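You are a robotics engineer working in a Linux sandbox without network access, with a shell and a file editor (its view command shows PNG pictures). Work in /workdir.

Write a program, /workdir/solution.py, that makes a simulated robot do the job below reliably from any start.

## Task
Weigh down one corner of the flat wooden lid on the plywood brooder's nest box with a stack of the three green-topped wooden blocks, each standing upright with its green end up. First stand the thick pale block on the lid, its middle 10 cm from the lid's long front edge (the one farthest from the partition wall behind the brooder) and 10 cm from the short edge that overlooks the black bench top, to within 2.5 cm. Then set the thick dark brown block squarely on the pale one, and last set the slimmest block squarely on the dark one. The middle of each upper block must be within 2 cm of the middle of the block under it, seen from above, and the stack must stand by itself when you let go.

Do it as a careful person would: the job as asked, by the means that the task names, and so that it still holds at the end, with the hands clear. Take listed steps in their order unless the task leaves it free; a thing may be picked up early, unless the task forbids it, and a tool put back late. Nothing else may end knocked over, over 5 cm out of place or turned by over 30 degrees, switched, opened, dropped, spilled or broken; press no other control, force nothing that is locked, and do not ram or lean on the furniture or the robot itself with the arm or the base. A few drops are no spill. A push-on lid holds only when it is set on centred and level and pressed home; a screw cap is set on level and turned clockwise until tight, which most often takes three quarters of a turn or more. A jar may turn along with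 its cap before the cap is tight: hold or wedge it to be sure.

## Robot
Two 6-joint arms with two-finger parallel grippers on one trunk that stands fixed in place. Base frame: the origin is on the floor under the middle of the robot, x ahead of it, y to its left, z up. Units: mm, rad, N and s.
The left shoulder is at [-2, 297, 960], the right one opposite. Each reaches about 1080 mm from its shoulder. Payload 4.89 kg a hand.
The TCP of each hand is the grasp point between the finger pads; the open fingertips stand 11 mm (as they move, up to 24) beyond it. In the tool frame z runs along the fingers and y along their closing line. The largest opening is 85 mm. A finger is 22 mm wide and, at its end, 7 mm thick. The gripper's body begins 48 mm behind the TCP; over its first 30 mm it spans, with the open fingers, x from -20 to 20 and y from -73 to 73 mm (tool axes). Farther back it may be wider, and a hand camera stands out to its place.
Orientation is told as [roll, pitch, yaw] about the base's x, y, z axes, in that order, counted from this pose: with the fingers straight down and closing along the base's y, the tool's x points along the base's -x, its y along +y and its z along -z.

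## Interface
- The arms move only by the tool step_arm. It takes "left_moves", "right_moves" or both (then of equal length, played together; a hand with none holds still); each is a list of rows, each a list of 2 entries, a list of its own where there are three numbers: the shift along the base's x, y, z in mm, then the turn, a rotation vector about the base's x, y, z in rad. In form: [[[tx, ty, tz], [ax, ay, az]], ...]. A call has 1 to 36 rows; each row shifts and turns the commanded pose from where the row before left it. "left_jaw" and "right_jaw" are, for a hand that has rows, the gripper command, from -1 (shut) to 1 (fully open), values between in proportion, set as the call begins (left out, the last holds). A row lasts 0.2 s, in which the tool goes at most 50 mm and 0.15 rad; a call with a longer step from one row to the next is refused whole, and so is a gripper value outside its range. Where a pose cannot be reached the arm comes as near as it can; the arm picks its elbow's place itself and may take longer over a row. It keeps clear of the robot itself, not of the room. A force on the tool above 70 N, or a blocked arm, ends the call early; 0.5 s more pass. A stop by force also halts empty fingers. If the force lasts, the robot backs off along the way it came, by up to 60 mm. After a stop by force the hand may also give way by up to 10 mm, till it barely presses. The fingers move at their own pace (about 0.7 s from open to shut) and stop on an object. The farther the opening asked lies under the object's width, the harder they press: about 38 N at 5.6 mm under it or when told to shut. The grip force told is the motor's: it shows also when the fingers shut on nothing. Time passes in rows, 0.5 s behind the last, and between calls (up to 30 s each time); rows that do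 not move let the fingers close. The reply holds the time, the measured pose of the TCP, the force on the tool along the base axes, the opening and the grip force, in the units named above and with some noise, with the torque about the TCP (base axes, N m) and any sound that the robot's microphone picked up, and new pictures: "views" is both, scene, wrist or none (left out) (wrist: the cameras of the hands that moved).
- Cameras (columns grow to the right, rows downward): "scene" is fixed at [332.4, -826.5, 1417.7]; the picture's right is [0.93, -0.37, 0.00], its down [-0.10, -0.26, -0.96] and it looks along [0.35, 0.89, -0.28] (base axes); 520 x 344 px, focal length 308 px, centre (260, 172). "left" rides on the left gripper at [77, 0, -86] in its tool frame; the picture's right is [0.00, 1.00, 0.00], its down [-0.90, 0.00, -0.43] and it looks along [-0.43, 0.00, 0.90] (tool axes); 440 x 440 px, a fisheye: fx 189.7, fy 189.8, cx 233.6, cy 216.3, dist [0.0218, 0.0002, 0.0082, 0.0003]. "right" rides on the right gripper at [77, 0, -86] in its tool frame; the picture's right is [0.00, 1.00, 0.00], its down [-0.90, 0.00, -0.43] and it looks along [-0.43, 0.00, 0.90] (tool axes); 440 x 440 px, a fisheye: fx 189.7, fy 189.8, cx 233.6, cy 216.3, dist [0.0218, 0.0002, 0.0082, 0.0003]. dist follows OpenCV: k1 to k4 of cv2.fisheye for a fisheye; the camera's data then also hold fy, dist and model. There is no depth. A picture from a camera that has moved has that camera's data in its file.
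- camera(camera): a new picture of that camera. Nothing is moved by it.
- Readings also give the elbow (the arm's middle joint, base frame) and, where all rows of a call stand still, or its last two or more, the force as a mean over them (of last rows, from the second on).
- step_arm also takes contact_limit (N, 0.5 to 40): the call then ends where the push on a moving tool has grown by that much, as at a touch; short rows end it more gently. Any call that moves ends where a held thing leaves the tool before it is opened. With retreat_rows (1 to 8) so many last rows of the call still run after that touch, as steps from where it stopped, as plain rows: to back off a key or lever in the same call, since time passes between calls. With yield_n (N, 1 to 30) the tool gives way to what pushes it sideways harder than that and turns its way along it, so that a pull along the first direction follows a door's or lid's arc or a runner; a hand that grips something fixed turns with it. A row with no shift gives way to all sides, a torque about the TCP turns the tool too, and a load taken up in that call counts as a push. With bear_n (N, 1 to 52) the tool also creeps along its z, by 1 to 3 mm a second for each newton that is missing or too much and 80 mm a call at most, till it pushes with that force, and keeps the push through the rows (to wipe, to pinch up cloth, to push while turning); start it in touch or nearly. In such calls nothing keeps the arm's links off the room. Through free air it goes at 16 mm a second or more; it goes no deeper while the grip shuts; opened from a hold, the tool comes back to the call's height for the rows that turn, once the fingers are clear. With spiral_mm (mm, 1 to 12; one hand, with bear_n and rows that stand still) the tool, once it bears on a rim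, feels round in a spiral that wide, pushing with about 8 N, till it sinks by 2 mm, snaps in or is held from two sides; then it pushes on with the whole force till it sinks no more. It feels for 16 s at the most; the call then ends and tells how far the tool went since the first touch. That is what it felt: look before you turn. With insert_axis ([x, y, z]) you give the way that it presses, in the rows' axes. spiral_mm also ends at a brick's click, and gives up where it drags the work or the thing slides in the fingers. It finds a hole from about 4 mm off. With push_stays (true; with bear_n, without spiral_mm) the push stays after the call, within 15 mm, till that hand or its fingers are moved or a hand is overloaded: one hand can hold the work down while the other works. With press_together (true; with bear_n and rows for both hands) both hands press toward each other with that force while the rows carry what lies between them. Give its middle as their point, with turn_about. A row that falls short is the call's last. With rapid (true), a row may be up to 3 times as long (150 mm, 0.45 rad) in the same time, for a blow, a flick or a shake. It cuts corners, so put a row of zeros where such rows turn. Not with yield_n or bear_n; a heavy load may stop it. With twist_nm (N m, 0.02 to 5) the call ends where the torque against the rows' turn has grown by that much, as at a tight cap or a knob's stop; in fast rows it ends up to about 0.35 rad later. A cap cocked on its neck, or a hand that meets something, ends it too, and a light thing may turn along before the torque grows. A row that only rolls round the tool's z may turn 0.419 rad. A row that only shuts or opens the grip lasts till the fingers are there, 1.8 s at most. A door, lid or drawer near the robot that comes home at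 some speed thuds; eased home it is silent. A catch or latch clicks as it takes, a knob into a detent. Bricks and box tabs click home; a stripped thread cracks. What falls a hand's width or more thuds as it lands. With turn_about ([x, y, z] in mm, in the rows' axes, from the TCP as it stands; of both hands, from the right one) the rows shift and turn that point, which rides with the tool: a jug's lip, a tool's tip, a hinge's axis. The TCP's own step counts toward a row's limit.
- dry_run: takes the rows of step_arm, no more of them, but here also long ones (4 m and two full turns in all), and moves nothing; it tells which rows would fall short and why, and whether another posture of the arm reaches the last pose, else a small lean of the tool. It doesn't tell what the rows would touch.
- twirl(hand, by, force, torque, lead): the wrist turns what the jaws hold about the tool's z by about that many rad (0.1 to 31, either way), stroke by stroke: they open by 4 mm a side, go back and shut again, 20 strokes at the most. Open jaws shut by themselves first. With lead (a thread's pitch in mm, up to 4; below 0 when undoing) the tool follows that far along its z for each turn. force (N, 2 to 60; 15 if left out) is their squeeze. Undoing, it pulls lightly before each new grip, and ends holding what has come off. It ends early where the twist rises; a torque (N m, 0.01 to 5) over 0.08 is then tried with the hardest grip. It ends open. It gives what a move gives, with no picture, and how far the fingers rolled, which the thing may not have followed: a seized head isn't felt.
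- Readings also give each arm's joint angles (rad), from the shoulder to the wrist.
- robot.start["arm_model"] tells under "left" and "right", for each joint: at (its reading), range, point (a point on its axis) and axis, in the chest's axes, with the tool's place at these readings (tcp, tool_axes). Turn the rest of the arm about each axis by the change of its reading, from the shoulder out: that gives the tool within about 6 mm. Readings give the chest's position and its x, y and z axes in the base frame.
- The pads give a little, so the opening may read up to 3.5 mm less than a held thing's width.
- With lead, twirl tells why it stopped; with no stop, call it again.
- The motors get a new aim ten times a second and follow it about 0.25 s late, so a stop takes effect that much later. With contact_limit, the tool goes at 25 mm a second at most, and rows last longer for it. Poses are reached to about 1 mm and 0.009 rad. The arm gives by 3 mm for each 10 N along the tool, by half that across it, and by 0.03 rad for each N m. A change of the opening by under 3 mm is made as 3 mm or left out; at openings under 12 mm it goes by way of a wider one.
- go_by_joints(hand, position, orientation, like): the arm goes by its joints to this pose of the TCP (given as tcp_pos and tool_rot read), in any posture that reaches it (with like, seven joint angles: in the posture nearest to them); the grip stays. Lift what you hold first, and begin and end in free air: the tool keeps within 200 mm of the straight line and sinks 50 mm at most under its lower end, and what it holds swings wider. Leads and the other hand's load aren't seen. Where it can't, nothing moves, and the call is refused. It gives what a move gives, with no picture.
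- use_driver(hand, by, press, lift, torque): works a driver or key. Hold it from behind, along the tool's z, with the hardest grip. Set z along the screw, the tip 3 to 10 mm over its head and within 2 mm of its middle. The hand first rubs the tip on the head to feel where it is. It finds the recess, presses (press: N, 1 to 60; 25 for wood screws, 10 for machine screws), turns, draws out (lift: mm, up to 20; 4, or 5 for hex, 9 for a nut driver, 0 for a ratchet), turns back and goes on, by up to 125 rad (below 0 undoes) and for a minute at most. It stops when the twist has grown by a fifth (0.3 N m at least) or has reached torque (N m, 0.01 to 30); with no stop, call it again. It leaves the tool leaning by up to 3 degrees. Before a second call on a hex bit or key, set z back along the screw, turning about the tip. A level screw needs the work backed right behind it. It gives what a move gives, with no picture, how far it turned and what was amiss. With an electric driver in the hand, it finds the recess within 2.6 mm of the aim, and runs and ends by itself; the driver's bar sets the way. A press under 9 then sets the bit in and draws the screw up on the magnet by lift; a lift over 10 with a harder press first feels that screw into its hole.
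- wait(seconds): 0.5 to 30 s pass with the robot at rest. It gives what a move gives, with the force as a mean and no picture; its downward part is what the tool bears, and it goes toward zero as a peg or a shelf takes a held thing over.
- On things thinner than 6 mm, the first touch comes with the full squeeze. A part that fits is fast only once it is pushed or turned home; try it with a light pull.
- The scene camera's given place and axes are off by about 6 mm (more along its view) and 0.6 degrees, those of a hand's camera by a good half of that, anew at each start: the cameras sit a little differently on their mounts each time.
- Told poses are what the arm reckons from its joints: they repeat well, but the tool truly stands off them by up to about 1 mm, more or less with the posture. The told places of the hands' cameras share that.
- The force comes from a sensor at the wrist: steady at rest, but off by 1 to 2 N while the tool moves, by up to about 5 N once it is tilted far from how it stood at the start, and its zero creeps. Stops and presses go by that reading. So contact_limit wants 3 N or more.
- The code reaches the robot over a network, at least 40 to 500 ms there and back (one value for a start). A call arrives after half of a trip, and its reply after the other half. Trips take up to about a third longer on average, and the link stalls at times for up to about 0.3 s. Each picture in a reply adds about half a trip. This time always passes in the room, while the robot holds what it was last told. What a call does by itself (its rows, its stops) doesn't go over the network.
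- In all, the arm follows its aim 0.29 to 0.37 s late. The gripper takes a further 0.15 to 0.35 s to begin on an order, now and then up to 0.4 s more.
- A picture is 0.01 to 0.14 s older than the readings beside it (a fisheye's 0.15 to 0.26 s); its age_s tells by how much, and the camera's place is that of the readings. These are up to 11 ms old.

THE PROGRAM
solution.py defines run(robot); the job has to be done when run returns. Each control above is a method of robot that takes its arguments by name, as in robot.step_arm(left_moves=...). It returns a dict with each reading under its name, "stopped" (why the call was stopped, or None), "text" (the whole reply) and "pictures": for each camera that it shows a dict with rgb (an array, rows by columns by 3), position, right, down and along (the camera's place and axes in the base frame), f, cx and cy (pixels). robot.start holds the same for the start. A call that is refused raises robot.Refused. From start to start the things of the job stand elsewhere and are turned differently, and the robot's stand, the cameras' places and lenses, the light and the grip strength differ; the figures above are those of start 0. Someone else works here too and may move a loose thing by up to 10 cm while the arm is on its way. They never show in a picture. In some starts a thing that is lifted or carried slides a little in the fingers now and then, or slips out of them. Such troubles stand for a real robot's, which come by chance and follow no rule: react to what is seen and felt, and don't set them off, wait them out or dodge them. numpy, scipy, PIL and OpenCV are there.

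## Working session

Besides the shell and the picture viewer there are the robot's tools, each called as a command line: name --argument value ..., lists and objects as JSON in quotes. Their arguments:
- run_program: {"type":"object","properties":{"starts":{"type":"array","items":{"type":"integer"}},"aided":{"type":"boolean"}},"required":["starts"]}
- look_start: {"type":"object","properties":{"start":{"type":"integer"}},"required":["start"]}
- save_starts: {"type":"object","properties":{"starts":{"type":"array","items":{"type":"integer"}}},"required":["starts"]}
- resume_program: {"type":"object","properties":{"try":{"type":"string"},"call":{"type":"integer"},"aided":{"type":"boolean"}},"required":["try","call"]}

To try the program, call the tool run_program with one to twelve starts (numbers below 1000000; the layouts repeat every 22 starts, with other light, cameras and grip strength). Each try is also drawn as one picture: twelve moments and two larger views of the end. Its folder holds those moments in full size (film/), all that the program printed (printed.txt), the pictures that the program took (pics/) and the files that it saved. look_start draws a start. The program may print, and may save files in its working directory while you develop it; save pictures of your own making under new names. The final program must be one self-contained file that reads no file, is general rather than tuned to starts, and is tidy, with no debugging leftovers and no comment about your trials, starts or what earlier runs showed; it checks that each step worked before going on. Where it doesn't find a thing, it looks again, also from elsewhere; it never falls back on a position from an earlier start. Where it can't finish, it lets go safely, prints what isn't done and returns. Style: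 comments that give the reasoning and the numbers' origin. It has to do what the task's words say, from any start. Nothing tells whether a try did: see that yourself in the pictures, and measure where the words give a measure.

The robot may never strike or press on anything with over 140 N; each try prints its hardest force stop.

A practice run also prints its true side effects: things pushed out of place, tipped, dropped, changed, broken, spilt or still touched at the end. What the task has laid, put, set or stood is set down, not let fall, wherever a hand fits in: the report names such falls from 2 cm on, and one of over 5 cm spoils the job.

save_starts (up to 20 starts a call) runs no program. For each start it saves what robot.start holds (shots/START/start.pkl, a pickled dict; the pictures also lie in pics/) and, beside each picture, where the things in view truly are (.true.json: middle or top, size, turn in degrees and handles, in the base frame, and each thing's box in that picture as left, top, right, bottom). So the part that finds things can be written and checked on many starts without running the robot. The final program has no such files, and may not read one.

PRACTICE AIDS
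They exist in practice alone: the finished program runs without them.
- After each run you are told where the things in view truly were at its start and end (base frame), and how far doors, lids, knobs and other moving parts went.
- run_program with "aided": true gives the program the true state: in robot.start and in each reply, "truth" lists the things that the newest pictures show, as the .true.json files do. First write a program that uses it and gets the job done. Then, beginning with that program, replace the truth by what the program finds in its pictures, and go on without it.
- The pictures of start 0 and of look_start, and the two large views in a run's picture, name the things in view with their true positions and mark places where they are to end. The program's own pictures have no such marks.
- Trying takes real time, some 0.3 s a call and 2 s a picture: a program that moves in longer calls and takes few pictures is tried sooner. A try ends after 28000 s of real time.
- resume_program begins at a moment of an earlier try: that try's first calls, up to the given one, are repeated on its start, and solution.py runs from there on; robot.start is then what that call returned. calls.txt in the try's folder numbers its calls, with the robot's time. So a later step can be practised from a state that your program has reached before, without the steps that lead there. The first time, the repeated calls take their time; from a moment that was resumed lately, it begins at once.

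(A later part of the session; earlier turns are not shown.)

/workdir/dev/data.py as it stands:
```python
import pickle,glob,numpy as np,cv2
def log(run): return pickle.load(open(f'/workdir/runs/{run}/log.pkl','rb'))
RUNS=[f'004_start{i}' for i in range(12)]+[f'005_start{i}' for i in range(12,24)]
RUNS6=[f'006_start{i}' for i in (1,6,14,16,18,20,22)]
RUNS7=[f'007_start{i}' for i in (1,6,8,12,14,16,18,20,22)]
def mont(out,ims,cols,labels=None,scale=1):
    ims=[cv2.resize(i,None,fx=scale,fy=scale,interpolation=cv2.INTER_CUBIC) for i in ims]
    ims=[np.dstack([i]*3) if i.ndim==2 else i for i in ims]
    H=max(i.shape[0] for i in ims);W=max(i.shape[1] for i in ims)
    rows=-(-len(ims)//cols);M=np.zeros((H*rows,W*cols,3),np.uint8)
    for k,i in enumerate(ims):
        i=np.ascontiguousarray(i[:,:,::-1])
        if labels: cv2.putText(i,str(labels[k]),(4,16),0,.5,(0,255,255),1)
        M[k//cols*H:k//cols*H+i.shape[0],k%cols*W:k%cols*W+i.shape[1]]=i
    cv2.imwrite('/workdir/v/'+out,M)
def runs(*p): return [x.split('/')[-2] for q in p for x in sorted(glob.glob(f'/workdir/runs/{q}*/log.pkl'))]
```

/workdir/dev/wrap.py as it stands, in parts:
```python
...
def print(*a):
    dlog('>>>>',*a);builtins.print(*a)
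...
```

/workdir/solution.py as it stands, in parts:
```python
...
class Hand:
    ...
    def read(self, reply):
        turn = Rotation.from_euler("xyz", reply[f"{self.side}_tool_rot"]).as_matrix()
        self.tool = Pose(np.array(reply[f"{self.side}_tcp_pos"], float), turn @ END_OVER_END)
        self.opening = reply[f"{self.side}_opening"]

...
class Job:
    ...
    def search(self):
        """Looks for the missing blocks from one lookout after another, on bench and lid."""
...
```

run_program --starts '[52,53,54,55,56,57,58,59,60,61,62,63]'

```text
start 52: the program ran to its end; ended at 158 s after 87 calls; force stops 0; side effects: none; picture: runs/021_start52/film.png
truly, at the start (base frame, mm): ash turning blank middle [727.0, -15.0, 933.0], turned -130.0 degrees; nest box lid middle [984.0, 268.0, 1207.0], turned -130.0 degrees; walnut turning blank middle [647.0, -112.0, 935.0], turned -130.0 degrees; beech turning blank middle [570.0, -204.0, 932.0], turned -130.0 degrees
truly, at the end (base frame, mm): ash turning blank middle [820.0, 226.0, 1253.0], turned -130.0 degrees; nest box lid middle [984.0, 268.0, 1207.0], turned -130.0 degrees; walnut turning blank middle [821.0, 226.0, 1358.0], turned -130.0 degrees; beech turning blank middle [823.0, 224.0, 1463.0], turned -130.0 degrees; brooder door bolt middle [748.0, -306.0, 1117.0], slid to 0.0 (shut 0.0, open 22.0); brooder door middle [821.0, -249.0, 1239.0], slid to 199.4 (shut 0.0, open 250.0)
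truly, parts that move: brooder door slides from 0 (shut) to 250 (open) mm: 199.4 at the start, 199.4 to 199.4 on the way, 199.4 at the end; brooder door bolt slides from 0 (shut) to 22 (open) mm: 0 at the start, 0 to 0 on the way, 0 at the end; vice jaw slides from 0 (shut) to 100 (open) mm: 96 at the start, 96 to 96 on the way, 96 at the end; vice handle turns from 0 (shut) to 4500 (open) degrees: 4320 at the start, 4320 to 4320 on the way, 4320 at the end
Done: the pale, the dark and the slim block stand stacked on the lid's corner.

start 53: the program ran to its end; ended at 160 s after 87 calls; force stops 0; side effects: none; picture: runs/021_start53/film.png
truly, at the start (base frame, mm): ash turning blank middle [616.0, -24.0, 929.0], turned -139.0 degrees; nest box lid middle [915.0, 215.0, 1204.0], turned -139.0 degrees; walnut turning blank middle [521.0, -106.0, 932.0], turned -139.0 degrees; beech turning blank middle [431.0, -185.0, 928.0], turned -139.0 degrees; brooder door middle [672.0, -269.0, 1235.0], slid to 199.4 (shut 0.0, open 250.0); brooder door bolt middle [590.0, -314.0, 1114.0], slid to 0.0 (shut 0.0, open 22.0)
truly, at the end (base frame, mm): ash turning blank middle [750.0, 197.0, 1249.0], turned -139.0 degrees; nest box lid middle [915.0, 215.0, 1204.0], turned -139.0 degrees; walnut turning blank middle [752.0, 193.0, 1355.0], turned -139.0 degrees; beech turning blank middle [753.0, 190.0, 1459.0], turned -140.0 degrees; brooder door bolt middle [590.0, -314.0, 1114.0], slid to 0.0 (shut 0.0, open 22.0); brooder door middle [672.0, -269.0, 1235.0], slid to 199.4 (shut 0.0, open 250.0)
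truly, parts that move: brooder door slides from 0 (shut) to 250 (open) mm: 199.4 at the start, 199.4 to 199.4 on the way, 199.4 at the end; brooder door bolt slides from 0 (shut) to 22 (open) mm: 0 at the start, 0 to 0 on the way, 0 at the end; vice jaw slides from 0 (shut) to 100 (open) mm: 96 at the start, 96 to 96 on the way, 96 at the end; vice handle turns from 0 (shut) to 4500 (open) degrees: 4320 at the start, 4320 to 4320 on the way, 4320 at the end
Done: the pale, the dark and the slim block stand stacked on the lid's corner.

start 54: the program ran to its end; ended at 282 s after 142 calls; force stops 0; side effects: none; picture: runs/021_start54/film.png
truly, at the start (base frame, mm): ash turning blank middle [668.0, 103.0, 938.0], turned -128.0 degrees; nest box lid middle [918.0, 393.0, 1212.0], turned -128.0 degrees; walnut turning blank middle [591.0, 5.0, 940.0], turned -128.0 degrees; beech turning blank middle [516.0, -89.0, 937.0], turned -128.0 degrees; brooder door middle [769.0, -128.0, 1243.0], slid to 199.4 (shut 0.0, open 250.0)
truly, at the end (base frame, mm): ash turning blank middle [757.0, 344.0, 1257.0], turned -129.0 degrees; nest box lid middle [918.0, 393.0, 1212.0], turned -128.0 degrees; walnut turning blank middle [758.0, 341.0, 1363.0], turned -129.0 degrees; beech turning blank middle [760.0, 337.0, 1468.0], turned -129.0 degrees; brooder door bolt middle [697.0, -187.0, 1122.0], slid to 0.0 (shut 0.0, open 22.0); brooder door middle [769.0, -128.0, 1243.0], slid to 199.4 (shut 0.0, open 250.0)
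truly, parts that move: brooder door slides from 0 (shut) to 250 (open) mm: 199.4 at the start, 199.4 to 199.4 on the way, 199.4 at the end; brooder door bolt slides from 0 (shut) to 22 (open) mm: 0 at the start, 0 to 0 on the way, 0 at the end; vice jaw slides from 0 (shut) to 100 (open) mm: 96 at the start, 96 to 96 on the way, 96 at the end; vice handle turns from 0 (shut) to 4500 (open) degrees: 4320 at the start, 4320 to 4320 on the way, 4320 at the end
Looking again: the pale block seems to have been moved.
Looking again: stopped in row 7 (left hand): the held thing left the tool; the commanded pose is now the measured one.
Done: the pale, the dark and the slim block stand stacked on the lid's corner.

start 55: the program ran to its end; ended at 232 s after 102 calls; force stops 0; side effects: none; picture: runs/021_start55/film.png
truly, at the start (base frame, mm): ash turning blank middle [716.0, -20.0, 929.0], turned -131.0 degrees; nest box lid middle [982.0, 256.0, 1203.0], turned -131.0 degrees; walnut turning blank middle [634.0, -114.0, 931.0], turned -131.0 degrees; beech turning blank middle [554.0, -204.0, 928.0], turned -131.0 degrees
truly, at the end (base frame, mm): ash turning blank middle [819.0, 217.0, 1249.0], turned -132.0 degrees; nest box lid middle [982.0, 256.0, 1203.0], turned -131.0 degrees; walnut turning blank middle [820.0, 214.0, 1354.0], turned -132.0 degrees; beech turning blank middle [823.0, 211.0, 1459.0], turned -133.0 degrees; brooder door bolt middle [729.0, -311.0, 1113.0], slid to 0.0 (shut 0.0, open 22.0); brooder door middle [804.0, -256.0, 1235.0], slid to 199.4 (shut 0.0, open 250.0)
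truly, parts that move: brooder door slides from 0 (shut) to 250 (open) mm: 199.4 at the start, 199.4 to 199.4 on the way, 199.4 at the end; brooder door bolt slides from 0 (shut) to 22 (open) mm: 0 at the start, 0 to 0 on the way, 0 at the end; vice jaw slides from 0 (shut) to 100 (open) mm: 96 at the start, 96 to 96 on the way, 96 at the end; vice handle turns from 0 (shut) to 4500 (open) degrees: 4320 at the start, 4320 to 4320 on the way, 4320 at the end
Looking again: the pale block seems to have been moved.
Done: the pale, the dark and the slim block stand stacked on the lid's corner.

start 56: the program ran to its end; ended at 305 s after 141 calls; force stops 0; side effects: none; picture: runs/021_start56/film.png
truly, at the start (base frame, mm): ash turning blank middle [710.0, -148.0, 935.0], turned -138.0 degrees; nest box lid middle [1004.0, 98.0, 1210.0], turned -138.0 degrees; walnut turning blank middle [618.0, -232.0, 938.0], turned -138.0 degrees; beech turning blank middle [529.0, -313.0, 934.0], turned -138.0 degrees
truly, at the end (base frame, mm): ash turning blank middle [834.0, 75.0, 1255.0], turned -118.0 degrees; nest box lid middle [1004.0, 98.0, 1210.0], turned -138.0 degrees; walnut turning blank middle [837.0, 71.0, 1360.0], turned -118.0 degrees; beech turning blank middle [839.0, 68.0, 1465.0], turned -119.0 degrees; brooder door bolt middle [692.0, -439.0, 1120.0], slid to 0.0 (shut 0.0, open 22.0); brooder door middle [772.0, -392.0, 1241.0], slid to 199.4 (shut 0.0, open 250.0)
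truly, parts that move: brooder door slides from 0 (shut) to 250 (open) mm: 199.4 at the start, 199.4 to 199.4 on the way, 199.4 at the end; brooder door bolt slides from 0 (shut) to 22 (open) mm: 0 at the start, 0 to 0 on the way, 0 at the end; vice jaw slides from 0 (shut) to 100 (open) mm: 96 at the start, 96 to 96 on the way, 96 at the end; vice handle turns from 0 (shut) to 4500 (open) degrees: 4320 at the start, 4320 to 4320 on the way, 4320 at the end
Looking again: the pale block seems to have been moved.
Looking again: the pale block seems to have been moved.
Done: the pale, the dark and the slim block stand stacked on the lid's corner.

start 57: the program ran to its end; ended at 264 s after 135 calls; force stops 0; side effects: none; picture: runs/021_start57/film.png
truly, at the start (base frame, mm): ash turning blank middle [598.0, 29.0, 923.0], turned -133.0 degrees; nest box lid middle [870.0, 299.0, 1197.0], turned -133.0 degrees; walnut turning blank middle [513.0, -63.0, 925.0], turned -133.0 degrees; beech turning blank middle [431.0, -151.0, 922.0], turned -133.0 degrees; brooder door middle [680.0, -209.0, 1228.0], slid to 199.4 (shut 0.0, open 250.0); brooder door bolt middle [603.0, -262.0, 1107.0], slid to 0.0 (shut 0.0, open 22.0)
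truly, at the end (base frame, mm): ash turning blank middle [707.0, 262.0, 1242.0], turned -133.0 degrees; nest box lid middle [870.0, 299.0, 1197.0], turned -133.0 degrees; walnut turning blank middle [709.0, 259.0, 1348.0], turned -133.0 degrees; beech turning blank middle [713.0, 254.0, 1453.0], turned -134.0 degrees; brooder door bolt middle [603.0, -262.0, 1107.0], slid to 0.0 (shut 0.0, open 22.0); brooder door middle [680.0, -209.0, 1228.0], slid to 199.4 (shut 0.0, open 250.0)
truly, parts that move: brooder door slides from 0 (shut) to 250 (open) mm: 199.4 at the start, 199.4 to 199.4 on the way, 199.4 at the end; brooder door bolt slides from 0 (shut) to 22 (open) mm: 0 at the start, 0 to 0 on the way, 0 at the end; vice jaw slides from 0 (shut) to 100 (open) mm: 96 at the start, 96 to 96 on the way, 96 at the end; vice handle turns from 0 (shut) to 4500 (open) degrees: 4320 at the start, 4320 to 4320 on the way, 4320 at the end
Looking again: stopped in row 9 (left hand): the held thing left the tool; the commanded pose is now the measured one.
Done: the pale, the dark and the slim block stand stacked on the lid's corner.

start 58: the program ran to its end; ended at 158 s after 86 calls; force stops 0; side effects: none; picture: runs/021_start58/film.png
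truly, at the start (base frame, mm): ash turning blank middle [703.0, -26.0, 942.0], turned -129.0 degrees; nest box lid middle [956.0, 261.0, 1216.0], turned -129.0 degrees; walnut turning blank middle [624.0, -123.0, 944.0], turned -129.0 degrees; beech turning blank middle [549.0, -217.0, 940.0], turned -129.0 degrees
truly, at the end (base frame, mm): ash turning blank middle [795.0, 218.0, 1261.0], turned -129.0 degrees; nest box lid middle [956.0, 261.0, 1216.0], turned -129.0 degrees; walnut turning blank middle [797.0, 217.0, 1367.0], turned -128.0 degrees; beech turning blank middle [801.0, 213.0, 1471.0], turned -129.0 degrees; brooder door bolt middle [728.0, -316.0, 1126.0], slid to 0.0 (shut 0.0, open 22.0); brooder door middle [801.0, -258.0, 1247.0], slid to 199.4 (shut 0.0, open 250.0)
truly, parts that move: brooder door slides from 0 (shut) to 250 (open) mm: 199.4 at the start, 199.4 to 199.4 on the way, 199.4 at the end; brooder door bolt slides from 0 (shut) to 22 (open) mm: 0 at the start, 0 to 0 on the way, 0 at the end; vice jaw slides from 0 (shut) to 100 (open) mm: 96 at the start, 96 to 96 on the way, 96 at the end; vice handle turns from 0 (shut) to 4500 (open) degrees: 4320 at the start, 4320 to 4320 on the way, 4320 at the end
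Done: the pale, the dark and the slim block stand stacked on the lid's corner.

start 59: the program ran to its end; ended at 158 s after 87 calls; force stops 0; side effects: none; picture: runs/021_start59/film.png
truly, at the start (base frame, mm): ash turning blank middle [654.0, 8.0, 928.0], turned -138.0 degrees; nest box lid middle [949.0, 252.0, 1203.0], turned -138.0 degrees; walnut turning blank middle [561.0, -76.0, 931.0], turned -138.0 degrees; beech turning blank middle [472.0, -156.0, 927.0], turned -138.0 degrees; brooder door middle [715.0, -236.0, 1234.0], slid to 199.4 (shut 0.0, open 250.0); brooder door bolt middle [634.0, -283.0, 1113.0], slid to 0.0 (shut 0.0, open 22.0)
truly, at the end (base frame, mm): ash turning blank middle [782.0, 233.0, 1248.0], turned -138.0 degrees; nest box lid middle [949.0, 252.0, 1203.0], turned -138.0 degrees; walnut turning blank middle [780.0, 233.0, 1353.0], turned -138.0 degrees; beech turning blank middle [780.0, 231.0, 1458.0], turned -139.0 degrees; brooder door bolt middle [634.0, -283.0, 1113.0], slid to 0.0 (shut 0.0, open 22.0); brooder door middle [715.0, -236.0, 1234.0], slid to 199.4 (shut 0.0, open 250.0)
truly, parts that move: brooder door slides from 0 (shut) to 250 (open) mm: 199.4 at the start, 199.4 to 199.4 on the way, 199.4 at the end; brooder door bolt slides from 0 (shut) to 22 (open) mm: 0 at the start, 0 to 0 on the way, 0 at the end; vice jaw slides from 0 (shut) to 100 (open) mm: 96 at the start, 96 to 96 on the way, 96 at the end; vice handle turns from 0 (shut) to 4500 (open) degrees: 4320 at the start, 4320 to 4320 on the way, 4320 at the end
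Done: the pale, the dark and the slim block stand stacked on the lid's corner.

start 60: the program ran to its end; ended at 233 s after 128 calls; force stops 0; side effects: none; picture: runs/021_start60/film.png
truly, at the start (base frame, mm): ash turning blank middle [708.0, -44.0, 927.0], turned -135.0 degrees; nest box lid middle [989.0, 216.0, 1201.0], turned -135.0 degrees; walnut turning blank middle [620.0, -133.0, 929.0], turned -135.0 degrees; beech turning blank middle [535.0, -218.0, 926.0], turned -135.0 degrees
truly, at the end (base frame, mm): ash turning blank middle [822.0, 188.0, 1247.0], turned -134.0 degrees; nest box lid middle [989.0, 216.0, 1201.0], turned -135.0 degrees; walnut turning blank middle [824.0, 187.0, 1352.0], turned -135.0 degrees; beech turning blank middle [828.0, 183.0, 1457.0], turned -135.0 degrees; brooder door bolt middle [704.0, -336.0, 1111.0], slid to 0.0 (shut 0.0, open 22.0); brooder door middle [781.0, -285.0, 1233.0], slid to 199.4 (shut 0.0, open 250.0)
truly, parts that move: brooder door slides from 0 (shut) to 250 (open) mm: 199.4 at the start, 199.4 to 199.4 on the way, 199.4 at the end; brooder door bolt slides from 0 (shut) to 22 (open) mm: 0 at the start, 0 to 0 on the way, 0 at the end; vice jaw slides from 0 (shut) to 100 (open) mm: 96 at the start, 96 to 96 on the way, 96 at the end; vice handle turns from 0 (shut) to 4500 (open) degrees: 4320 at the start, 4320 to 4320 on the way, 4320 at the end
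Looking again: the dark block seems to have been moved.
Looking again: the block has slid too far in the fingers.
Done: the pale, the dark and the slim block stand stacked on the lid's corner.

start 61: the program ran to its end; ended at 165 s after 87 calls; force stops 0; side effects: none; picture: runs/021_start61/film.png
truly, at the start (base frame, mm): ash turning blank middle [690.0, 2.0, 926.0], turned -128.0 degrees; nest box lid middle [940.0, 291.0, 1200.0], turned -128.0 degrees; walnut turning blank middle [612.0, -96.0, 928.0], turned -128.0 degrees; beech turning blank middle [537.0, -190.0, 924.0], turned -128.0 degrees
truly, at the end (base frame, mm): ash turning blank middle [780.0, 246.0, 1245.0], turned -129.0 degrees; nest box lid middle [940.0, 291.0, 1200.0], turned -128.0 degrees; walnut turning blank middle [782.0, 245.0, 1351.0], turned -129.0 degrees; beech turning blank middle [784.0, 244.0, 1455.0], turned -129.0 degrees; brooder door bolt middle [718.0, -288.0, 1110.0], slid to 0.0 (shut 0.0, open 22.0); brooder door middle [790.0, -229.0, 1231.0], slid to 199.4 (shut 0.0, open 250.0)
truly, parts that move: brooder door slides from 0 (shut) to 250 (open) mm: 199.4 at the start, 199.4 to 199.4 on the way, 199.4 at the end; brooder door bolt slides from 0 (shut) to 22 (open) mm: 0 at the start, 0 to 0 on the way, 0 at the end; vice jaw slides from 0 (shut) to 100 (open) mm: 96 at the start, 96 to 96 on the way, 96 at the end; vice handle turns from 0 (shut) to 4500 (open) degrees: 4320 at the start, 4320 to 4320 on the way, 4320 at the end
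Done: the pale, the dark and the slim block stand stacked on the lid's corner.

start 62: the program ran to its end; ended at 163 s after 86 calls; force stops 0; side effects: none; picture: runs/021_start62/film.png
truly, at the start (base frame, mm): ash turning blank middle [736.0, 59.0, 935.0], turned -133.0 degrees; nest box lid middle [1007.0, 329.0, 1209.0], turned -133.0 degrees; walnut turning blank middle [651.0, -33.0, 937.0], turned -133.0 degrees; beech turning blank middle [570.0, -121.0, 933.0], turned -133.0 degrees
truly, at the end (base frame, mm): ash turning blank middle [844.0, 295.0, 1254.0], turned -122.0 degrees; nest box lid middle [1007.0, 329.0, 1209.0], turned -133.0 degrees; walnut turning blank middle [845.0, 295.0, 1360.0], turned -123.0 degrees; beech turning blank middle [848.0, 292.0, 1464.0], turned -123.0 degrees; brooder door bolt middle [742.0, -233.0, 1119.0], slid to 0.0 (shut 0.0, open 22.0); brooder door middle [818.0, -179.0, 1240.0], slid to 199.4 (shut 0.0, open 250.0)
truly, parts that move: brooder door slides from 0 (shut) to 250 (open) mm: 199.4 at the start, 199.4 to 199.4 on the way, 199.4 at the end; brooder door bolt slides from 0 (shut) to 22 (open) mm: 0 at the start, 0 to 0 on the way, 0 at the end; vice jaw slides from 0 (shut) to 100 (open) mm: 96 at the start, 96 to 96 on the way, 96 at the end; vice handle turns from 0 (shut) to 4500 (open) degrees: 4320 at the start, 4320 to 4320 on the way, 4320 at the end
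Done: the pale, the dark and the slim block stand stacked on the lid's corner.

start 63: the program ran to its end; ended at 304 s after 166 calls; force stops 0; side effects: none; picture: runs/021_start63/film.png
truly, at the start (base frame, mm): ash turning blank middle [733.0, -53.0, 930.0], turned -139.0 degrees; nest box lid middle [1035.0, 184.0, 1204.0], turned -139.0 degrees; walnut turning blank middle [639.0, -134.0, 932.0], turned -139.0 degrees; beech turning blank middle [547.0, -212.0, 928.0], turned -139.0 degrees
truly, at the end (base frame, mm): ash turning blank middle [869.0, 169.0, 1249.0], turned -119.0 degrees; nest box lid middle [1035.0, 184.0, 1204.0], turned -139.0 degrees; walnut turning blank middle [870.0, 168.0, 1355.0], turned -119.0 degrees; beech turning blank middle [874.0, 167.0, 1459.0], turned -119.0 degrees; brooder door bolt middle [706.0, -343.0, 1114.0], slid to 0.0 (shut 0.0, open 22.0); brooder door middle [788.0, -298.0, 1235.0], slid to 199.4 (shut 0.0, open 250.0)
truly, parts that move: brooder door slides from 0 (shut) to 250 (open) mm: 199.4 at the start, 199.4 to 199.4 on the way, 199.4 at the end; brooder door bolt slides from 0 (shut) to 22 (open) mm: 0 at the start, 0 to 0 on the way, 0 at the end; vice jaw slides from 0 (shut) to 100 (open) mm: 96 at the start, 96 to 96 on the way, 96 at the end; vice handle turns from 0 (shut) to 4500 (open) degrees: 4320 at the start, 4320 to 4320 on the way, 4320 at the end
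Looking again: the block has slid too far in the fingers.
Looking again: the slim block seems to have been moved.
Looking again: the block has slid too far in the fingers.
Looking again: the block has slid too far in the fingers.
Done: the pale, the dark and the slim block stand stacked on the lid's corner.
```

```bash
cd /workdir && ls runs/021_start56 && cat > dev/meas.py <<'E'
import numpy as np,sys
for l in sys.stdin:
    n,lx,ly,lt,px,py,dx,dy,sx,sy=map(float,l.split())
    a=np.radians(lt);u=np.array([np.cos(a),np.sin(a)]);v=np.array([-u[1],u[0]]);g=np.array([lx,ly])+137.5*u-98.5*v
    print(int(n),'pale-goal %.1f dark-pale %.1f slim-dark %.1f'%(np.hypot(px-g[0],py-g[1]),np.hypot(dx-px,dy-py),np.hypot(sx-dx,sy-dy)))
E
python3 dev/meas.py <<'E'
52 984 268 -130 820 226 821 226 823 224
53 915 215 -139 750 197 752 193 753 190
54 918 393 -128 757 344 758 341 760 337
55 982 256 -131 819 217 820 214 823 211
56 1004 98 -138 834 75 837 71 839 68
57 870 299 -133 707 262 709 259 713 254
58 956 261 -129 795 218 797 217 801 213
59 949 252 -138 782 233 780 233 780 231
60 989 216 -135 822 188 824 187 828 183
61 940 291 -128 780 246 782 245 784 244
62 1007 329 -133 844 295 845 295 848 292
63 1035 184 -139 869 169 870 168 874 167
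E
head -c 1500 runs/021_start56/calls.txt; echo; grep -l -i -E "leant|blocked" runs/021_*/calls.txt; ls runs/021_start56/pics | tail -3
cd dev; python3 - <<'E'
from data import *
ims=[];lab=[]
for n in range(52,64):
    f=sorted(glob.glob(f'/workdir/runs/021_start{n}/pics/*left.png'))[-1];ims.append(cv2.imread(f)[:,:,::-1]);lab.append(n)
mont('a.png',ims,4,lab,.75)
E
```

```text
calls.txt
film
film.png
pics
printed.txt
solution.py
52 pale-goal 0.2 dark-pale 1.0 slim-dark 2.8
53 pale-goal 4.0 dark-pale 4.5 slim-dark 3.2
54 pale-goal 1.8 dark-pale 3.2 slim-dark 4.5
55 pale-goal 1.6 dark-pale 3.2 slim-dark 4.2
56 pale-goal 4.6 dark-pale 5.0 slim-dark 3.6
57 pale-goal 4.6 dark-pale 3.6 slim-dark 6.4
58 pale-goal 2.8 dark-pale 2.2 slim-dark 5.7
59 pale-goal 1.1 dark-pale 2.0 slim-dark 2.0
60 pale-goal 0.4 dark-pale 2.2 slim-dark 5.7
61 pale-goal 3.5 dark-pale 2.2 slim-dark 2.2
62 pale-goal 2.9 dark-pale 1.0 slim-dark 4.2
63 pale-goal 2.5 dark-pale 1.4 slim-dark 4.1
1 2.8 s step_arm
2 5.6 s step_arm
3 6.0 s camera
4 6.5 s camera
5 12.7 s step_arm
6 13.1 s camera
7 16.4 s step_arm
8 16.7 s camera
9 20.1 s step_arm
10 20.4 s camera
11 24.8 s step_arm
12 25.2 s camera
13 28.3 s step_arm
14 28.7 s camera
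15 31.5 s step_arm
16 31.8 s camera
17 35.3 s step_arm
18 38.8 s step_arm
19 41.2 s step_arm
20 41.6 s camera
21 44.4 s step_arm
22 44.8 s camera
23 48.1 s step_arm
24 48.5 s camera
25 51.2 s step_arm
26 51.5 s camera
27 54.9 s step_arm
28 55.3 s camera
29 58.2 s step_arm
30 58.6 s camera
31 62.0 s step_arm
32 65.7 s step_arm
33 70.3 s step_arm
34 70.7 s camera
35 74.4 s step_arm
36 74.8 s camera
37 78.3 s step_arm
38 81.9 s step_arm
39 86.7 s step_arm
40 91.0 s step_arm
41 91.5 s camera
42 94.3 s step_arm
43 94.6 s camera
44 97.9 s step_arm
45 98.3 s camera
46 101.7 s step_arm
47 102.0 s camera
48 105.6 s step_arm
49 109.5 s step_arm
50 114.3 s step_arm
51 114.7 s camera
52 118.6 s step_arm
53 119.0 s camera
54 122.4 s step_arm
55 124.8 s step_arm
56 127.2 s step_arm
57 127.5 s camera
58 130.3 s step_arm
59 130.7 s camera
60 133.8 s step_arm
61 137.3 s step_arm
62 138.8 s step_arm
63 140.8 s step_arm
64 145.5 s step_arm
65 149.1 s step_arm
66 151.9 s step_arm
67 152.3 s camera
68 154.5 s step_arm
69 154.8 s camera
70 157.6 s step_arm
71 157.9 s camera
72 161.7 s step_arm
73 162.1 s camera
74 165.6 s step_arm
75 167.7 s step_arm
76 170.1 s step_arm
77 170.4 s camera
78 172.6 s step_arm
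79 173.0 s camera
80 178.2 s step_arm
81 178.5 s camera

166_left.png
173_left.json
173_left.png
```

View /workdir/v/a.png

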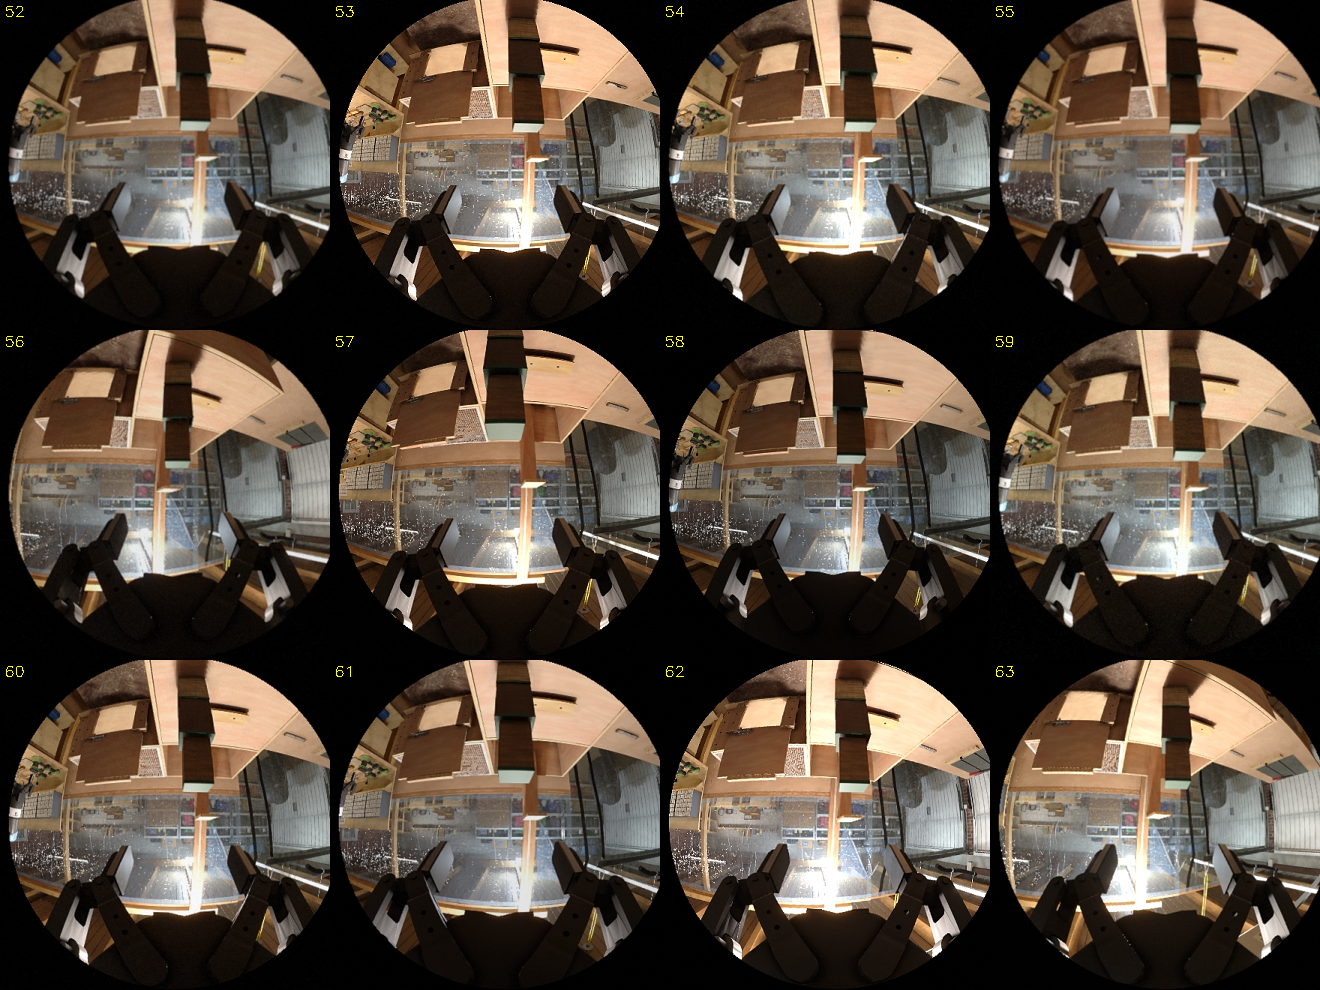

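run_program --starts '[64,65,66,67,68,69,70,71,72,73,74,75]'

```text
start 64: the program ran to its end; ended at 156 s after 86 calls; force stops 0; side effects: none; picture: runs/022_start64/film.png
truly, at the start (base frame, mm): ash turning blank middle [693.0, -87.0, 924.0], turned -140.0 degrees; nest box lid middle [998.0, 145.0, 1198.0], turned -140.0 degrees; walnut turning blank middle [597.0, -167.0, 926.0], turned -140.0 degrees; beech turning blank middle [505.0, -244.0, 923.0], turned -140.0 degrees
truly, at the end (base frame, mm): ash turning blank middle [831.0, 130.0, 1243.0], turned -130.0 degrees; nest box lid middle [998.0, 145.0, 1198.0], turned -140.0 degrees; walnut turning blank middle [833.0, 129.0, 1349.0], turned -129.0 degrees; beech turning blank middle [834.0, 127.0, 1453.0], turned -129.0 degrees; brooder door bolt middle [662.0, -377.0, 1108.0], slid to 0.0 (shut 0.0, open 22.0); brooder door middle [744.0, -333.0, 1229.0], slid to 199.4 (shut 0.0, open 250.0)
truly, parts that move: brooder door slides from 0 (shut) to 250 (open) mm: 199.4 at the start, 199.4 to 199.4 on the way, 199.4 at the end; brooder door bolt slides from 0 (shut) to 22 (open) mm: 0 at the start, 0 to 0 on the way, 0 at the end; vice jaw slides from 0 (shut) to 100 (open) mm: 96 at the start, 96 to 96 on the way, 96 at the end; vice handle turns from 0 (shut) to 4500 (open) degrees: 4320 at the start, 4320 to 4320 on the way, 4320 at the end
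Done: the pale, the dark and the slim block stand stacked on the lid's corner.

start 65: the program ran to its end; ended at 159 s after 87 calls; force stops 0; side effects: none; picture: runs/022_start65/film.png
truly, at the start (base frame, mm): ash turning blank middle [701.0, -15.0, 925.0], turned -135.0 degrees; nest box lid middle [983.0, 244.0, 1200.0], turned -135.0 degrees; walnut turning blank middle [612.0, -103.0, 928.0], turned -135.0 degrees; beech turning blank middle [527.0, -188.0, 924.0], turned -135.0 degrees
truly, at the end (base frame, mm): ash turning blank middle [818.0, 217.0, 1245.0], turned -135.0 degrees; nest box lid middle [983.0, 244.0, 1200.0], turned -135.0 degrees; walnut turning blank middle [819.0, 215.0, 1350.0], turned -135.0 degrees; beech turning blank middle [819.0, 214.0, 1455.0], turned -136.0 degrees; brooder door bolt middle [695.0, -306.0, 1110.0], slid to 0.0 (shut 0.0, open 22.0); brooder door middle [773.0, -256.0, 1231.0], slid to 199.4 (shut 0.0, open 250.0)
truly, parts that move: brooder door slides from 0 (shut) to 250 (open) mm: 199.4 at the start, 199.4 to 199.4 on the way, 199.4 at the end; brooder door bolt slides from 0 (shut) to 22 (open) mm: 0 at the start, 0 to 0 on the way, 0 at the end; vice jaw slides from 0 (shut) to 100 (open) mm: 96 at the start, 96 to 96 on the way, 96 at the end; vice handle turns from 0 (shut) to 4500 (open) degrees: 4320 at the start, 4320 to 4320 on the way, 4320 at the end
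Done: the pale, the dark and the slim block stand stacked on the lid's corner.

start 66: the program ran to its end; ended at 237 s after 108 calls; force stops 0; side effects: none; picture: runs/022_start66/film.png
truly, at the start (base frame, mm): ash turning blank middle [675.0, -117.0, 925.0], turned -141.0 degrees; nest box lid middle [984.0, 109.0, 1199.0], turned -141.0 degrees; walnut turning blank middle [578.0, -195.0, 927.0], turned -141.0 degrees; beech turning blank middle [484.0, -270.0, 924.0], turned -141.0 degrees
truly, at the end (base frame, mm): ash turning blank middle [815.0, 100.0, 1245.0], turned -131.0 degrees; nest box lid middle [984.0, 109.0, 1199.0], turned -141.0 degrees; walnut turning blank middle [817.0, 98.0, 1350.0], turned -131.0 degrees; beech turning blank middle [818.0, 94.0, 1455.0], turned -131.0 degrees; brooder door bolt middle [638.0, -406.0, 1109.0], slid to 0.0 (shut 0.0, open 22.0); brooder door middle [721.0, -364.0, 1231.0], slid to 199.4 (shut 0.0, open 250.0)
truly, parts that move: brooder door slides from 0 (shut) to 250 (open) mm: 199.4 at the start, 199.4 to 199.4 on the way, 199.4 at the end; brooder door bolt slides from 0 (shut) to 22 (open) mm: 0 at the start, 0 to 0 on the way, 0 at the end; vice jaw slides from 0 (shut) to 100 (open) mm: 96 at the start, 96 to 96 on the way, 96 at the end; vice handle turns from 0 (shut) to 4500 (open) degrees: 4320 at the start, 4320 to 4320 on the way, 4320 at the end
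Looking again: the block has slid too far in the fingers.
Done: the pale, the dark and the slim block stand stacked on the lid's corner.

start 67: the program ran to its end; ended at 167 s after 87 calls; force stops 0; side effects: none; picture: runs/022_start67/film.png
truly, at the start (base frame, mm): ash turning blank middle [685.0, 154.0, 941.0], turned -128.0 degrees; nest box lid middle [935.0, 444.0, 1215.0], turned -128.0 degrees; walnut turning blank middle [608.0, 56.0, 943.0], turned -128.0 degrees; beech turning blank middle [533.0, -38.0, 939.0], turned -128.0 degrees; brooder door middle [786.0, -77.0, 1246.0], slid to 199.4 (shut 0.0, open 250.0)
truly, at the end (base frame, mm): ash turning blank middle [772.0, 397.0, 1260.0], turned -128.0 degrees; nest box lid middle [935.0, 444.0, 1215.0], turned -128.0 degrees; walnut turning blank middle [773.0, 394.0, 1366.0], turned -128.0 degrees; beech turning blank middle [775.0, 391.0, 1470.0], turned -129.0 degrees; brooder door bolt middle [714.0, -136.0, 1125.0], slid to 0.0 (shut 0.0, open 22.0); brooder door middle [786.0, -77.0, 1246.0], slid to 199.4 (shut 0.0, open 250.0)
truly, parts that move: brooder door slides from 0 (shut) to 250 (open) mm: 199.4 at the start, 199.4 to 199.4 on the way, 199.4 at the end; brooder door bolt slides from 0 (shut) to 22 (open) mm: 0 at the start, 0 to 0 on the way, 0 at the end; vice jaw slides from 0 (shut) to 100 (open) mm: 96 at the start, 96 to 96 on the way, 96 at the end; vice handle turns from 0 (shut) to 4500 (open) degrees: 4320 at the start, 4320 to 4320 on the way, 4320 at the end
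Done: the pale, the dark and the slim block stand stacked on the lid's corner.

start 68: the program ran to its end; ended at 180 s after 103 calls; force stops 0; side effects: none; picture: runs/022_start68/film.png
truly, at the start (base frame, mm): ash turning blank middle [745.0, 71.0, 931.0], turned -134.0 degrees; nest box lid middle [1022.0, 336.0, 1205.0], turned -134.0 degrees; walnut turning blank middle [659.0, -19.0, 933.0], turned -134.0 degrees; beech turning blank middle [576.0, -105.0, 929.0], turned -134.0 degrees
truly, at the end (base frame, mm): ash turning blank middle [857.0, 303.0, 1250.0], turned -123.0 degrees; nest box lid middle [1022.0, 336.0, 1205.0], turned -134.0 degrees; walnut turning blank middle [858.0, 303.0, 1356.0], turned -124.0 degrees; beech turning blank middle [859.0, 301.0, 1460.0], turned -124.0 degrees; brooder door bolt middle [746.0, -220.0, 1115.0], slid to 0.0 (shut 0.0, open 22.0); brooder door middle [823.0, -168.0, 1236.0], slid to 199.4 (shut 0.0, open 250.0)
truly, parts that move: brooder door slides from 0 (shut) to 250 (open) mm: 199.4 at the start, 199.4 to 199.4 on the way, 199.4 at the end; brooder door bolt slides from 0 (shut) to 22 (open) mm: 0 at the start, 0 to 0 on the way, 0 at the end; vice jaw slides from 0 (shut) to 100 (open) mm: 96 at the start, 96 to 96 on the way, 96 at the end; vice handle turns from 0 (shut) to 4500 (open) degrees: 4320 at the start, 4320 to 4320 on the way, 4320 at the end
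Looking again: the dark block seems to have been moved.
Done: the pale, the dark and the slim block stand stacked on the lid's corner.

start 69: the program ran to its end; ended at 202 s after 102 calls; force stops 0; side effects: none; picture: runs/022_start69/film.png
truly, at the start (base frame, mm): ash turning blank middle [697.0, -44.0, 933.0], turned -136.0 degrees; nest box lid middle [984.0, 210.0, 1207.0], turned -136.0 degrees; walnut turning blank middle [607.0, -131.0, 935.0], turned -136.0 degrees; beech turning blank middle [521.0, -214.0, 931.0], turned -136.0 degrees
truly, at the end (base frame, mm): ash turning blank middle [818.0, 185.0, 1252.0], turned -136.0 degrees; nest box lid middle [984.0, 210.0, 1207.0], turned -136.0 degrees; walnut turning blank middle [819.0, 185.0, 1358.0], turned -137.0 degrees; beech turning blank middle [821.0, 183.0, 1462.0], turned -137.0 degrees; brooder door bolt middle [686.0, -335.0, 1117.0], slid to 0.0 (shut 0.0, open 22.0); brooder door middle [766.0, -286.0, 1238.0], slid to 199.4 (shut 0.0, open 250.0)
truly, parts that move: brooder door slides from 0 (shut) to 250 (open) mm: 199.4 at the start, 199.4 to 199.4 on the way, 199.4 at the end; brooder door bolt slides from 0 (shut) to 22 (open) mm: 0 at the start, 0 to 0 on the way, 0 at the end; vice jaw slides from 0 (shut) to 100 (open) mm: 96 at the start, 96 to 96 on the way, 96 at the end; vice handle turns from 0 (shut) to 4500 (open) degrees: 4320 at the start, 4320 to 4320 on the way, 4320 at the end
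Looking again: the dark block seems to have been moved.
Done: the pale, the dark and the slim block stand stacked on the lid's corner.

start 70: the program ran to its end; ended at 236 s after 120 calls; force stops 0; side effects: none; picture: runs/022_start70/film.png
truly, at the start (base frame, mm): ash turning blank middle [705.0, -70.0, 937.0], turned -134.0 degrees; nest box lid middle [982.0, 194.0, 1212.0], turned -134.0 degrees; walnut turning blank middle [618.0, -160.0, 940.0], turned -134.0 degrees; beech turning blank middle [535.0, -247.0, 936.0], turned -134.0 degrees
truly, at the end (base frame, mm): ash turning blank middle [817.0, 164.0, 1257.0], turned 136.0 degrees; nest box lid middle [982.0, 194.0, 1212.0], turned -134.0 degrees; walnut turning blank middle [819.0, 162.0, 1362.0], turned -134.0 degrees; beech turning blank middle [821.0, 160.0, 1467.0], turned -134.0 degrees; brooder door bolt middle [705.0, -362.0, 1122.0], slid to 0.0 (shut 0.0, open 22.0); brooder door middle [782.0, -310.0, 1243.0], slid to 199.4 (shut 0.0, open 250.0)
truly, parts that move: brooder door slides from 0 (shut) to 250 (open) mm: 199.4 at the start, 199.4 to 199.4 on the way, 199.4 at the end; brooder door bolt slides from 0 (shut) to 22 (open) mm: 0 at the start, 0 to 0 on the way, 0 at the end; vice jaw slides from 0 (shut) to 100 (open) mm: 96 at the start, 96 to 96 on the way, 96 at the end; vice handle turns from 0 (shut) to 4500 (open) degrees: 4320 at the start, 4320 to 4320 on the way, 4320 at the end
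Looking again: the pale block seems to have been moved.
Done: the pale, the dark and the slim block stand stacked on the lid's corner.

start 71: the program ran to its end; ended at 271 s after 154 calls; force stops 0; side effects: none; picture: runs/022_start71/film.png
truly, at the start (base frame, mm): ash turning blank middle [713.0, -124.0, 936.0], turned -141.0 degrees; nest box lid middle [1020.0, 105.0, 1210.0], turned -141.0 degrees; walnut turning blank middle [616.0, -203.0, 938.0], turned -141.0 degrees; beech turning blank middle [523.0, -279.0, 935.0], turned -141.0 degrees
truly, at the end (base frame, mm): ash turning blank middle [852.0, 94.0, 1255.0], turned -121.0 degrees; nest box lid middle [1020.0, 105.0, 1210.0], turned -141.0 degrees; walnut turning blank middle [854.0, 93.0, 1361.0], turned -121.0 degrees; beech turning blank middle [856.0, 90.0, 1465.0], turned -121.0 degrees; brooder door bolt middle [678.0, -413.0, 1120.0], slid to 0.0 (shut 0.0, open 22.0); brooder door middle [761.0, -371.0, 1241.0], slid to 199.4 (shut 0.0, open 250.0)
truly, parts that move: brooder door slides from 0 (shut) to 250 (open) mm: 199.4 at the start, 199.4 to 199.4 on the way, 199.4 at the end; brooder door bolt slides from 0 (shut) to 22 (open) mm: 0 at the start, 0 to 0 on the way, 0 at the end; vice jaw slides from 0 (shut) to 100 (open) mm: 96 at the start, 96 to 96 on the way, 96 at the end; vice handle turns from 0 (shut) to 4500 (open) degrees: 4320 at the start, 4320 to 4320 on the way, 4320 at the end
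Looking again: the block has slid too far in the fingers.
Looking again: the block has slid too far in the fingers.
Looking again: the block has slid too far in the fingers.
Done: the pale, the dark and the slim block stand stacked on the lid's corner.

start 72: the program ran to its end; ended at 196 s after 102 calls; force stops 0; side effects: none; picture: runs/022_start72/film.png
truly, at the start (base frame, mm): ash turning blank middle [672.0, -36.0, 924.0], turned -135.0 degrees; nest box lid middle [954.0, 222.0, 1198.0], turned -135.0 degrees; walnut turning blank middle [583.0, -124.0, 926.0], turned -135.0 degrees; beech turning blank middle [498.0, -209.0, 923.0], turned -135.0 degrees
truly, at the end (base frame, mm): ash turning blank middle [787.0, 195.0, 1244.0], turned -135.0 degrees; nest box lid middle [954.0, 222.0, 1198.0], turned -135.0 degrees; walnut turning blank middle [790.0, 192.0, 1349.0], turned -136.0 degrees; beech turning blank middle [791.0, 191.0, 1454.0], turned -136.0 degrees; brooder door bolt middle [666.0, -327.0, 1108.0], slid to 0.0 (shut 0.0, open 22.0); brooder door middle [744.0, -277.0, 1230.0], slid to 199.4 (shut 0.0, open 250.0)
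truly, parts that move: brooder door slides from 0 (shut) to 250 (open) mm: 199.4 at the start, 199.4 to 199.4 on the way, 199.4 at the end; brooder door bolt slides from 0 (shut) to 22 (open) mm: 0 at the start, 0 to 0 on the way, 0 at the end; vice jaw slides from 0 (shut) to 100 (open) mm: 96 at the start, 96 to 96 on the way, 96 at the end; vice handle turns from 0 (shut) to 4500 (open) degrees: 4320 at the start, 4320 to 4320 on the way, 4320 at the end
Looking again: the dark block seems to have been moved.
Done: the pale, the dark and the slim block stand stacked on the lid's corner.

start 73: the program ran to its end; ended at 173 s after 100 calls; force stops 0; side effects: none; picture: runs/022_start73/film.png
truly, at the start (base frame, mm): ash turning blank middle [736.0, 38.0, 936.0], turned -129.0 degrees; nest box lid middle [990.0, 325.0, 1210.0], turned -129.0 degrees; walnut turning blank middle [657.0, -59.0, 938.0], turned -129.0 degrees; beech turning blank middle [581.0, -152.0, 934.0], turned -129.0 degrees
truly, at the end (base frame, mm): ash turning blank middle [827.0, 278.0, 1255.0], turned -129.0 degrees; nest box lid middle [990.0, 325.0, 1210.0], turned -129.0 degrees; walnut turning blank middle [828.0, 277.0, 1361.0], turned -129.0 degrees; beech turning blank middle [831.0, 274.0, 1465.0], turned -130.0 degrees; brooder door bolt middle [760.0, -252.0, 1120.0], slid to 0.0 (shut 0.0, open 22.0); brooder door middle [833.0, -194.0, 1241.0], slid to 199.4 (shut 0.0, open 250.0)
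truly, parts that move: brooder door slides from 0 (shut) to 250 (open) mm: 199.4 at the start, 199.4 to 199.4 on the way, 199.4 at the end; brooder door bolt slides from 0 (shut) to 22 (open) mm: 0 at the start, 0 to 0 on the way, 0 at the end; vice jaw slides from 0 (shut) to 100 (open) mm: 96 at the start, 96 to 96 on the way, 96 at the end; vice handle turns from 0 (shut) to 4500 (open) degrees: 4320 at the start, 4320 to 4320 on the way, 4320 at the end
Looking again: the pale block seems to have been moved.
Done: the pale, the dark and the slim block stand stacked on the lid's corner.

start 74: the program ran to its end; ended at 165 s after 86 calls; force stops 0; side effects: none; picture: runs/022_start74/film.png
truly, at the start (base frame, mm): ash turning blank middle [727.0, -15.0, 926.0], turned -130.0 degrees; nest box lid middle [984.0, 268.0, 1200.0], turned -130.0 degrees; walnut turning blank middle [647.0, -112.0, 928.0], turned -130.0 degrees; beech turning blank middle [570.0, -204.0, 925.0], turned -130.0 degrees
truly, at the end (base frame, mm): ash turning blank middle [821.0, 225.0, 1245.0], turned -130.0 degrees; nest box lid middle [984.0, 268.0, 1200.0], turned -130.0 degrees; walnut turning blank middle [822.0, 223.0, 1351.0], turned -131.0 degrees; beech turning blank middle [825.0, 220.0, 1455.0], turned -132.0 degrees; brooder door bolt middle [748.0, -306.0, 1110.0], slid to 0.0 (shut 0.0, open 22.0); brooder door middle [821.0, -249.0, 1231.0], slid to 199.4 (shut 0.0, open 250.0)
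truly, parts that move: brooder door slides from 0 (shut) to 250 (open) mm: 199.4 at the start, 199.4 to 199.4 on the way, 199.4 at the end; brooder door bolt slides from 0 (shut) to 22 (open) mm: 0 at the start, 0 to 0 on the way, 0 at the end; vice jaw slides from 0 (shut) to 100 (open) mm: 96 at the start, 96 to 96 on the way, 96 at the end; vice handle turns from 0 (shut) to 4500 (open) degrees: 4320 at the start, 4320 to 4320 on the way, 4320 at the end
Done: the pale, the dark and the slim block stand stacked on the lid's corner.

start 75: the program ran to its end; ended at 260 s after 120 calls; force stops 0; side effects: none; picture: runs/022_start75/film.png
truly, at the start (base frame, mm): ash turning blank middle [616.0, -24.0, 924.0], turned -139.0 degrees; nest box lid middle [915.0, 215.0, 1198.0], turned -139.0 degrees; walnut turning blank middle [521.0, -106.0, 926.0], turned -139.0 degrees; beech turning blank middle [431.0, -185.0, 922.0], turned -139.0 degrees; brooder door middle [672.0, -269.0, 1229.0], slid to 199.4 (shut 0.0, open 250.0); brooder door bolt middle [590.0, -314.0, 1108.0], slid to 0.0 (shut 0.0, open 22.0)
truly, at the end (base frame, mm): ash turning blank middle [747.0, 199.0, 1243.0], turned -139.0 degrees; nest box lid middle [915.0, 215.0, 1198.0], turned -139.0 degrees; walnut turning blank middle [747.0, 198.0, 1349.0], turned -139.0 degrees; beech turning blank middle [749.0, 196.0, 1453.0], turned -140.0 degrees; brooder door bolt middle [590.0, -314.0, 1108.0], slid to 0.0 (shut 0.0, open 22.0); brooder door middle [672.0, -269.0, 1229.0], slid to 199.4 (shut 0.0, open 250.0)
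truly, parts that move: brooder door slides from 0 (shut) to 250 (open) mm: 199.4 at the start, 199.4 to 199.4 on the way, 199.4 at the end; brooder door bolt slides from 0 (shut) to 22 (open) mm: 0 at the start, 0 to 0 on the way, 0 at the end; vice jaw slides from 0 (shut) to 100 (open) mm: 96 at the start, 96 to 96 on the way, 96 at the end; vice handle turns from 0 (shut) to 4500 (open) degrees: 4320 at the start, 4320 to 4320 on the way, 4320 at the end
Looking again: the dark block seems to have been moved.
Done: the pale, the dark and the slim block stand stacked on the lid's corner.
```

```bash
cd /workdir && python3 dev/meas.py <<'E'
64 998 145 -140 831 130 833 129 834 127
65 983 244 -135 818 217 819 215 819 214
66 984 109 -141 815 100 817 98 818 94
67 935 444 -128 772 397 773 394 775 391
68 1022 336 -134 857 303 858 303 859 301
69 984 210 -136 818 185 819 185 821 183
70 982 194 -134 817 164 819 162 821 160
71 1020 105 -141 852 94 854 93 856 90
72 954 222 -135 787 195 790 192 791 191
73 990 325 -129 827 278 828 277 831 274
74 984 268 -130 821 225 822 223 825 220
75 915 215 -139 747 199 747 198 749 196
E
cmp solution.py runs/022_start75/solution.py && cmp solution.py runs/021_start52/solution.py && echo "same file"
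python3 - <<'E'
import ast,re,collections
s=open('/workdir/solution.py').read();t=ast.parse(s)
use=collections.Counter([n.id for n in ast.walk(t) if isinstance(n,ast.Name) and isinstance(n.ctx,ast.Load)]+[n.attr for n in ast.walk(t) if isinstance(n,ast.Attribute) and isinstance(n.ctx,ast.Load)])
defs=[n.name for n in ast.walk(t) if isinstance(n,(ast.FunctionDef,ast.ClassDef))]+[n.id for n in ast.walk(t) if isinstance(n,ast.Name) and isinstance(n.ctx,ast.Store)]+[a.asname or a.name for n in ast.walk(t) if isinstance(n,(ast.Import,ast.ImportFrom)) for a in n.names]
print('unused:',sorted({d for d in defs if not use[d] and not d.startswith('_')}))
print([l.strip() for l in s.splitlines() if re.search(r'(#|""").*\b(start|starts|tries|trial|runs|test|debug)\b',l)])
E
grep -n "print(" solution.py; for p in "slid too far" "left the tool" "been moved"; do echo "$p: $(grep -l "$p" runs/02[12]_*/printed.txt | sed 's/.*start\([0-9]*\).*/\1/' | tr '\n' ' ')"; done
cd dev; python3 - <<'E'
from data import *
ims=[];lab=[]
for n in range(64,76):
    f=sorted(glob.glob(f'/workdir/runs/022_start{n}/pics/*left.png'))[-1];ims.append(cv2.imread(f)[::-1,::-1,::-1]);lab.append(n)
mont('a.png',ims,4,lab,.75)
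E
```

```text
64 pale-goal 2.6 dark-pale 2.2 slim-dark 2.2
65 pale-goal 2.0 dark-pale 2.2 slim-dark 1.0
66 pale-goal 1.0 dark-pale 2.8 slim-dark 4.1
67 pale-goal 1.0 dark-pale 3.2 slim-dark 3.6
68 pale-goal 2.9 dark-pale 1.0 slim-dark 2.2
69 pale-goal 1.4 dark-pale 1.0 slim-dark 2.8
70 pale-goal 1.5 dark-pale 2.8 slim-dark 2.8
71 pale-goal 1.3 dark-pale 2.2 slim-dark 3.6
72 pale-goal 0.6 dark-pale 4.2 slim-dark 1.4
73 pale-goal 2.1 dark-pale 1.4 slim-dark 4.2
74 pale-goal 1.3 dark-pale 2.2 slim-dark 4.2
75 pale-goal 0.4 dark-pale 1.0 slim-dark 2.8
same file
unused: ['run']
['pose: Pose  # at the middle of the green end; z runs from the foot to that end', "# from; x runs off the lid's short edge out over the bench, y back toward the partition wall.", '# The arms\' build, from the joint axes in robot.start["arm_model"].', '"""Poses that lead from start to goal by clear straight ways, or None."""']
1359:                print(f"Looking again: {why}.")
1368:        print("Done: the pale, the dark and the slim block stand stacked on the lid's corner.")
1373:        print(f"Not done ({why}). Blocks still to be stacked: {', '.join(job.unstacked())}.")
slid too far: 60 63 66 71 
left the tool: 54 57 
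been moved: 54 55 56 60 63 68 69 70 72 73 75 
```

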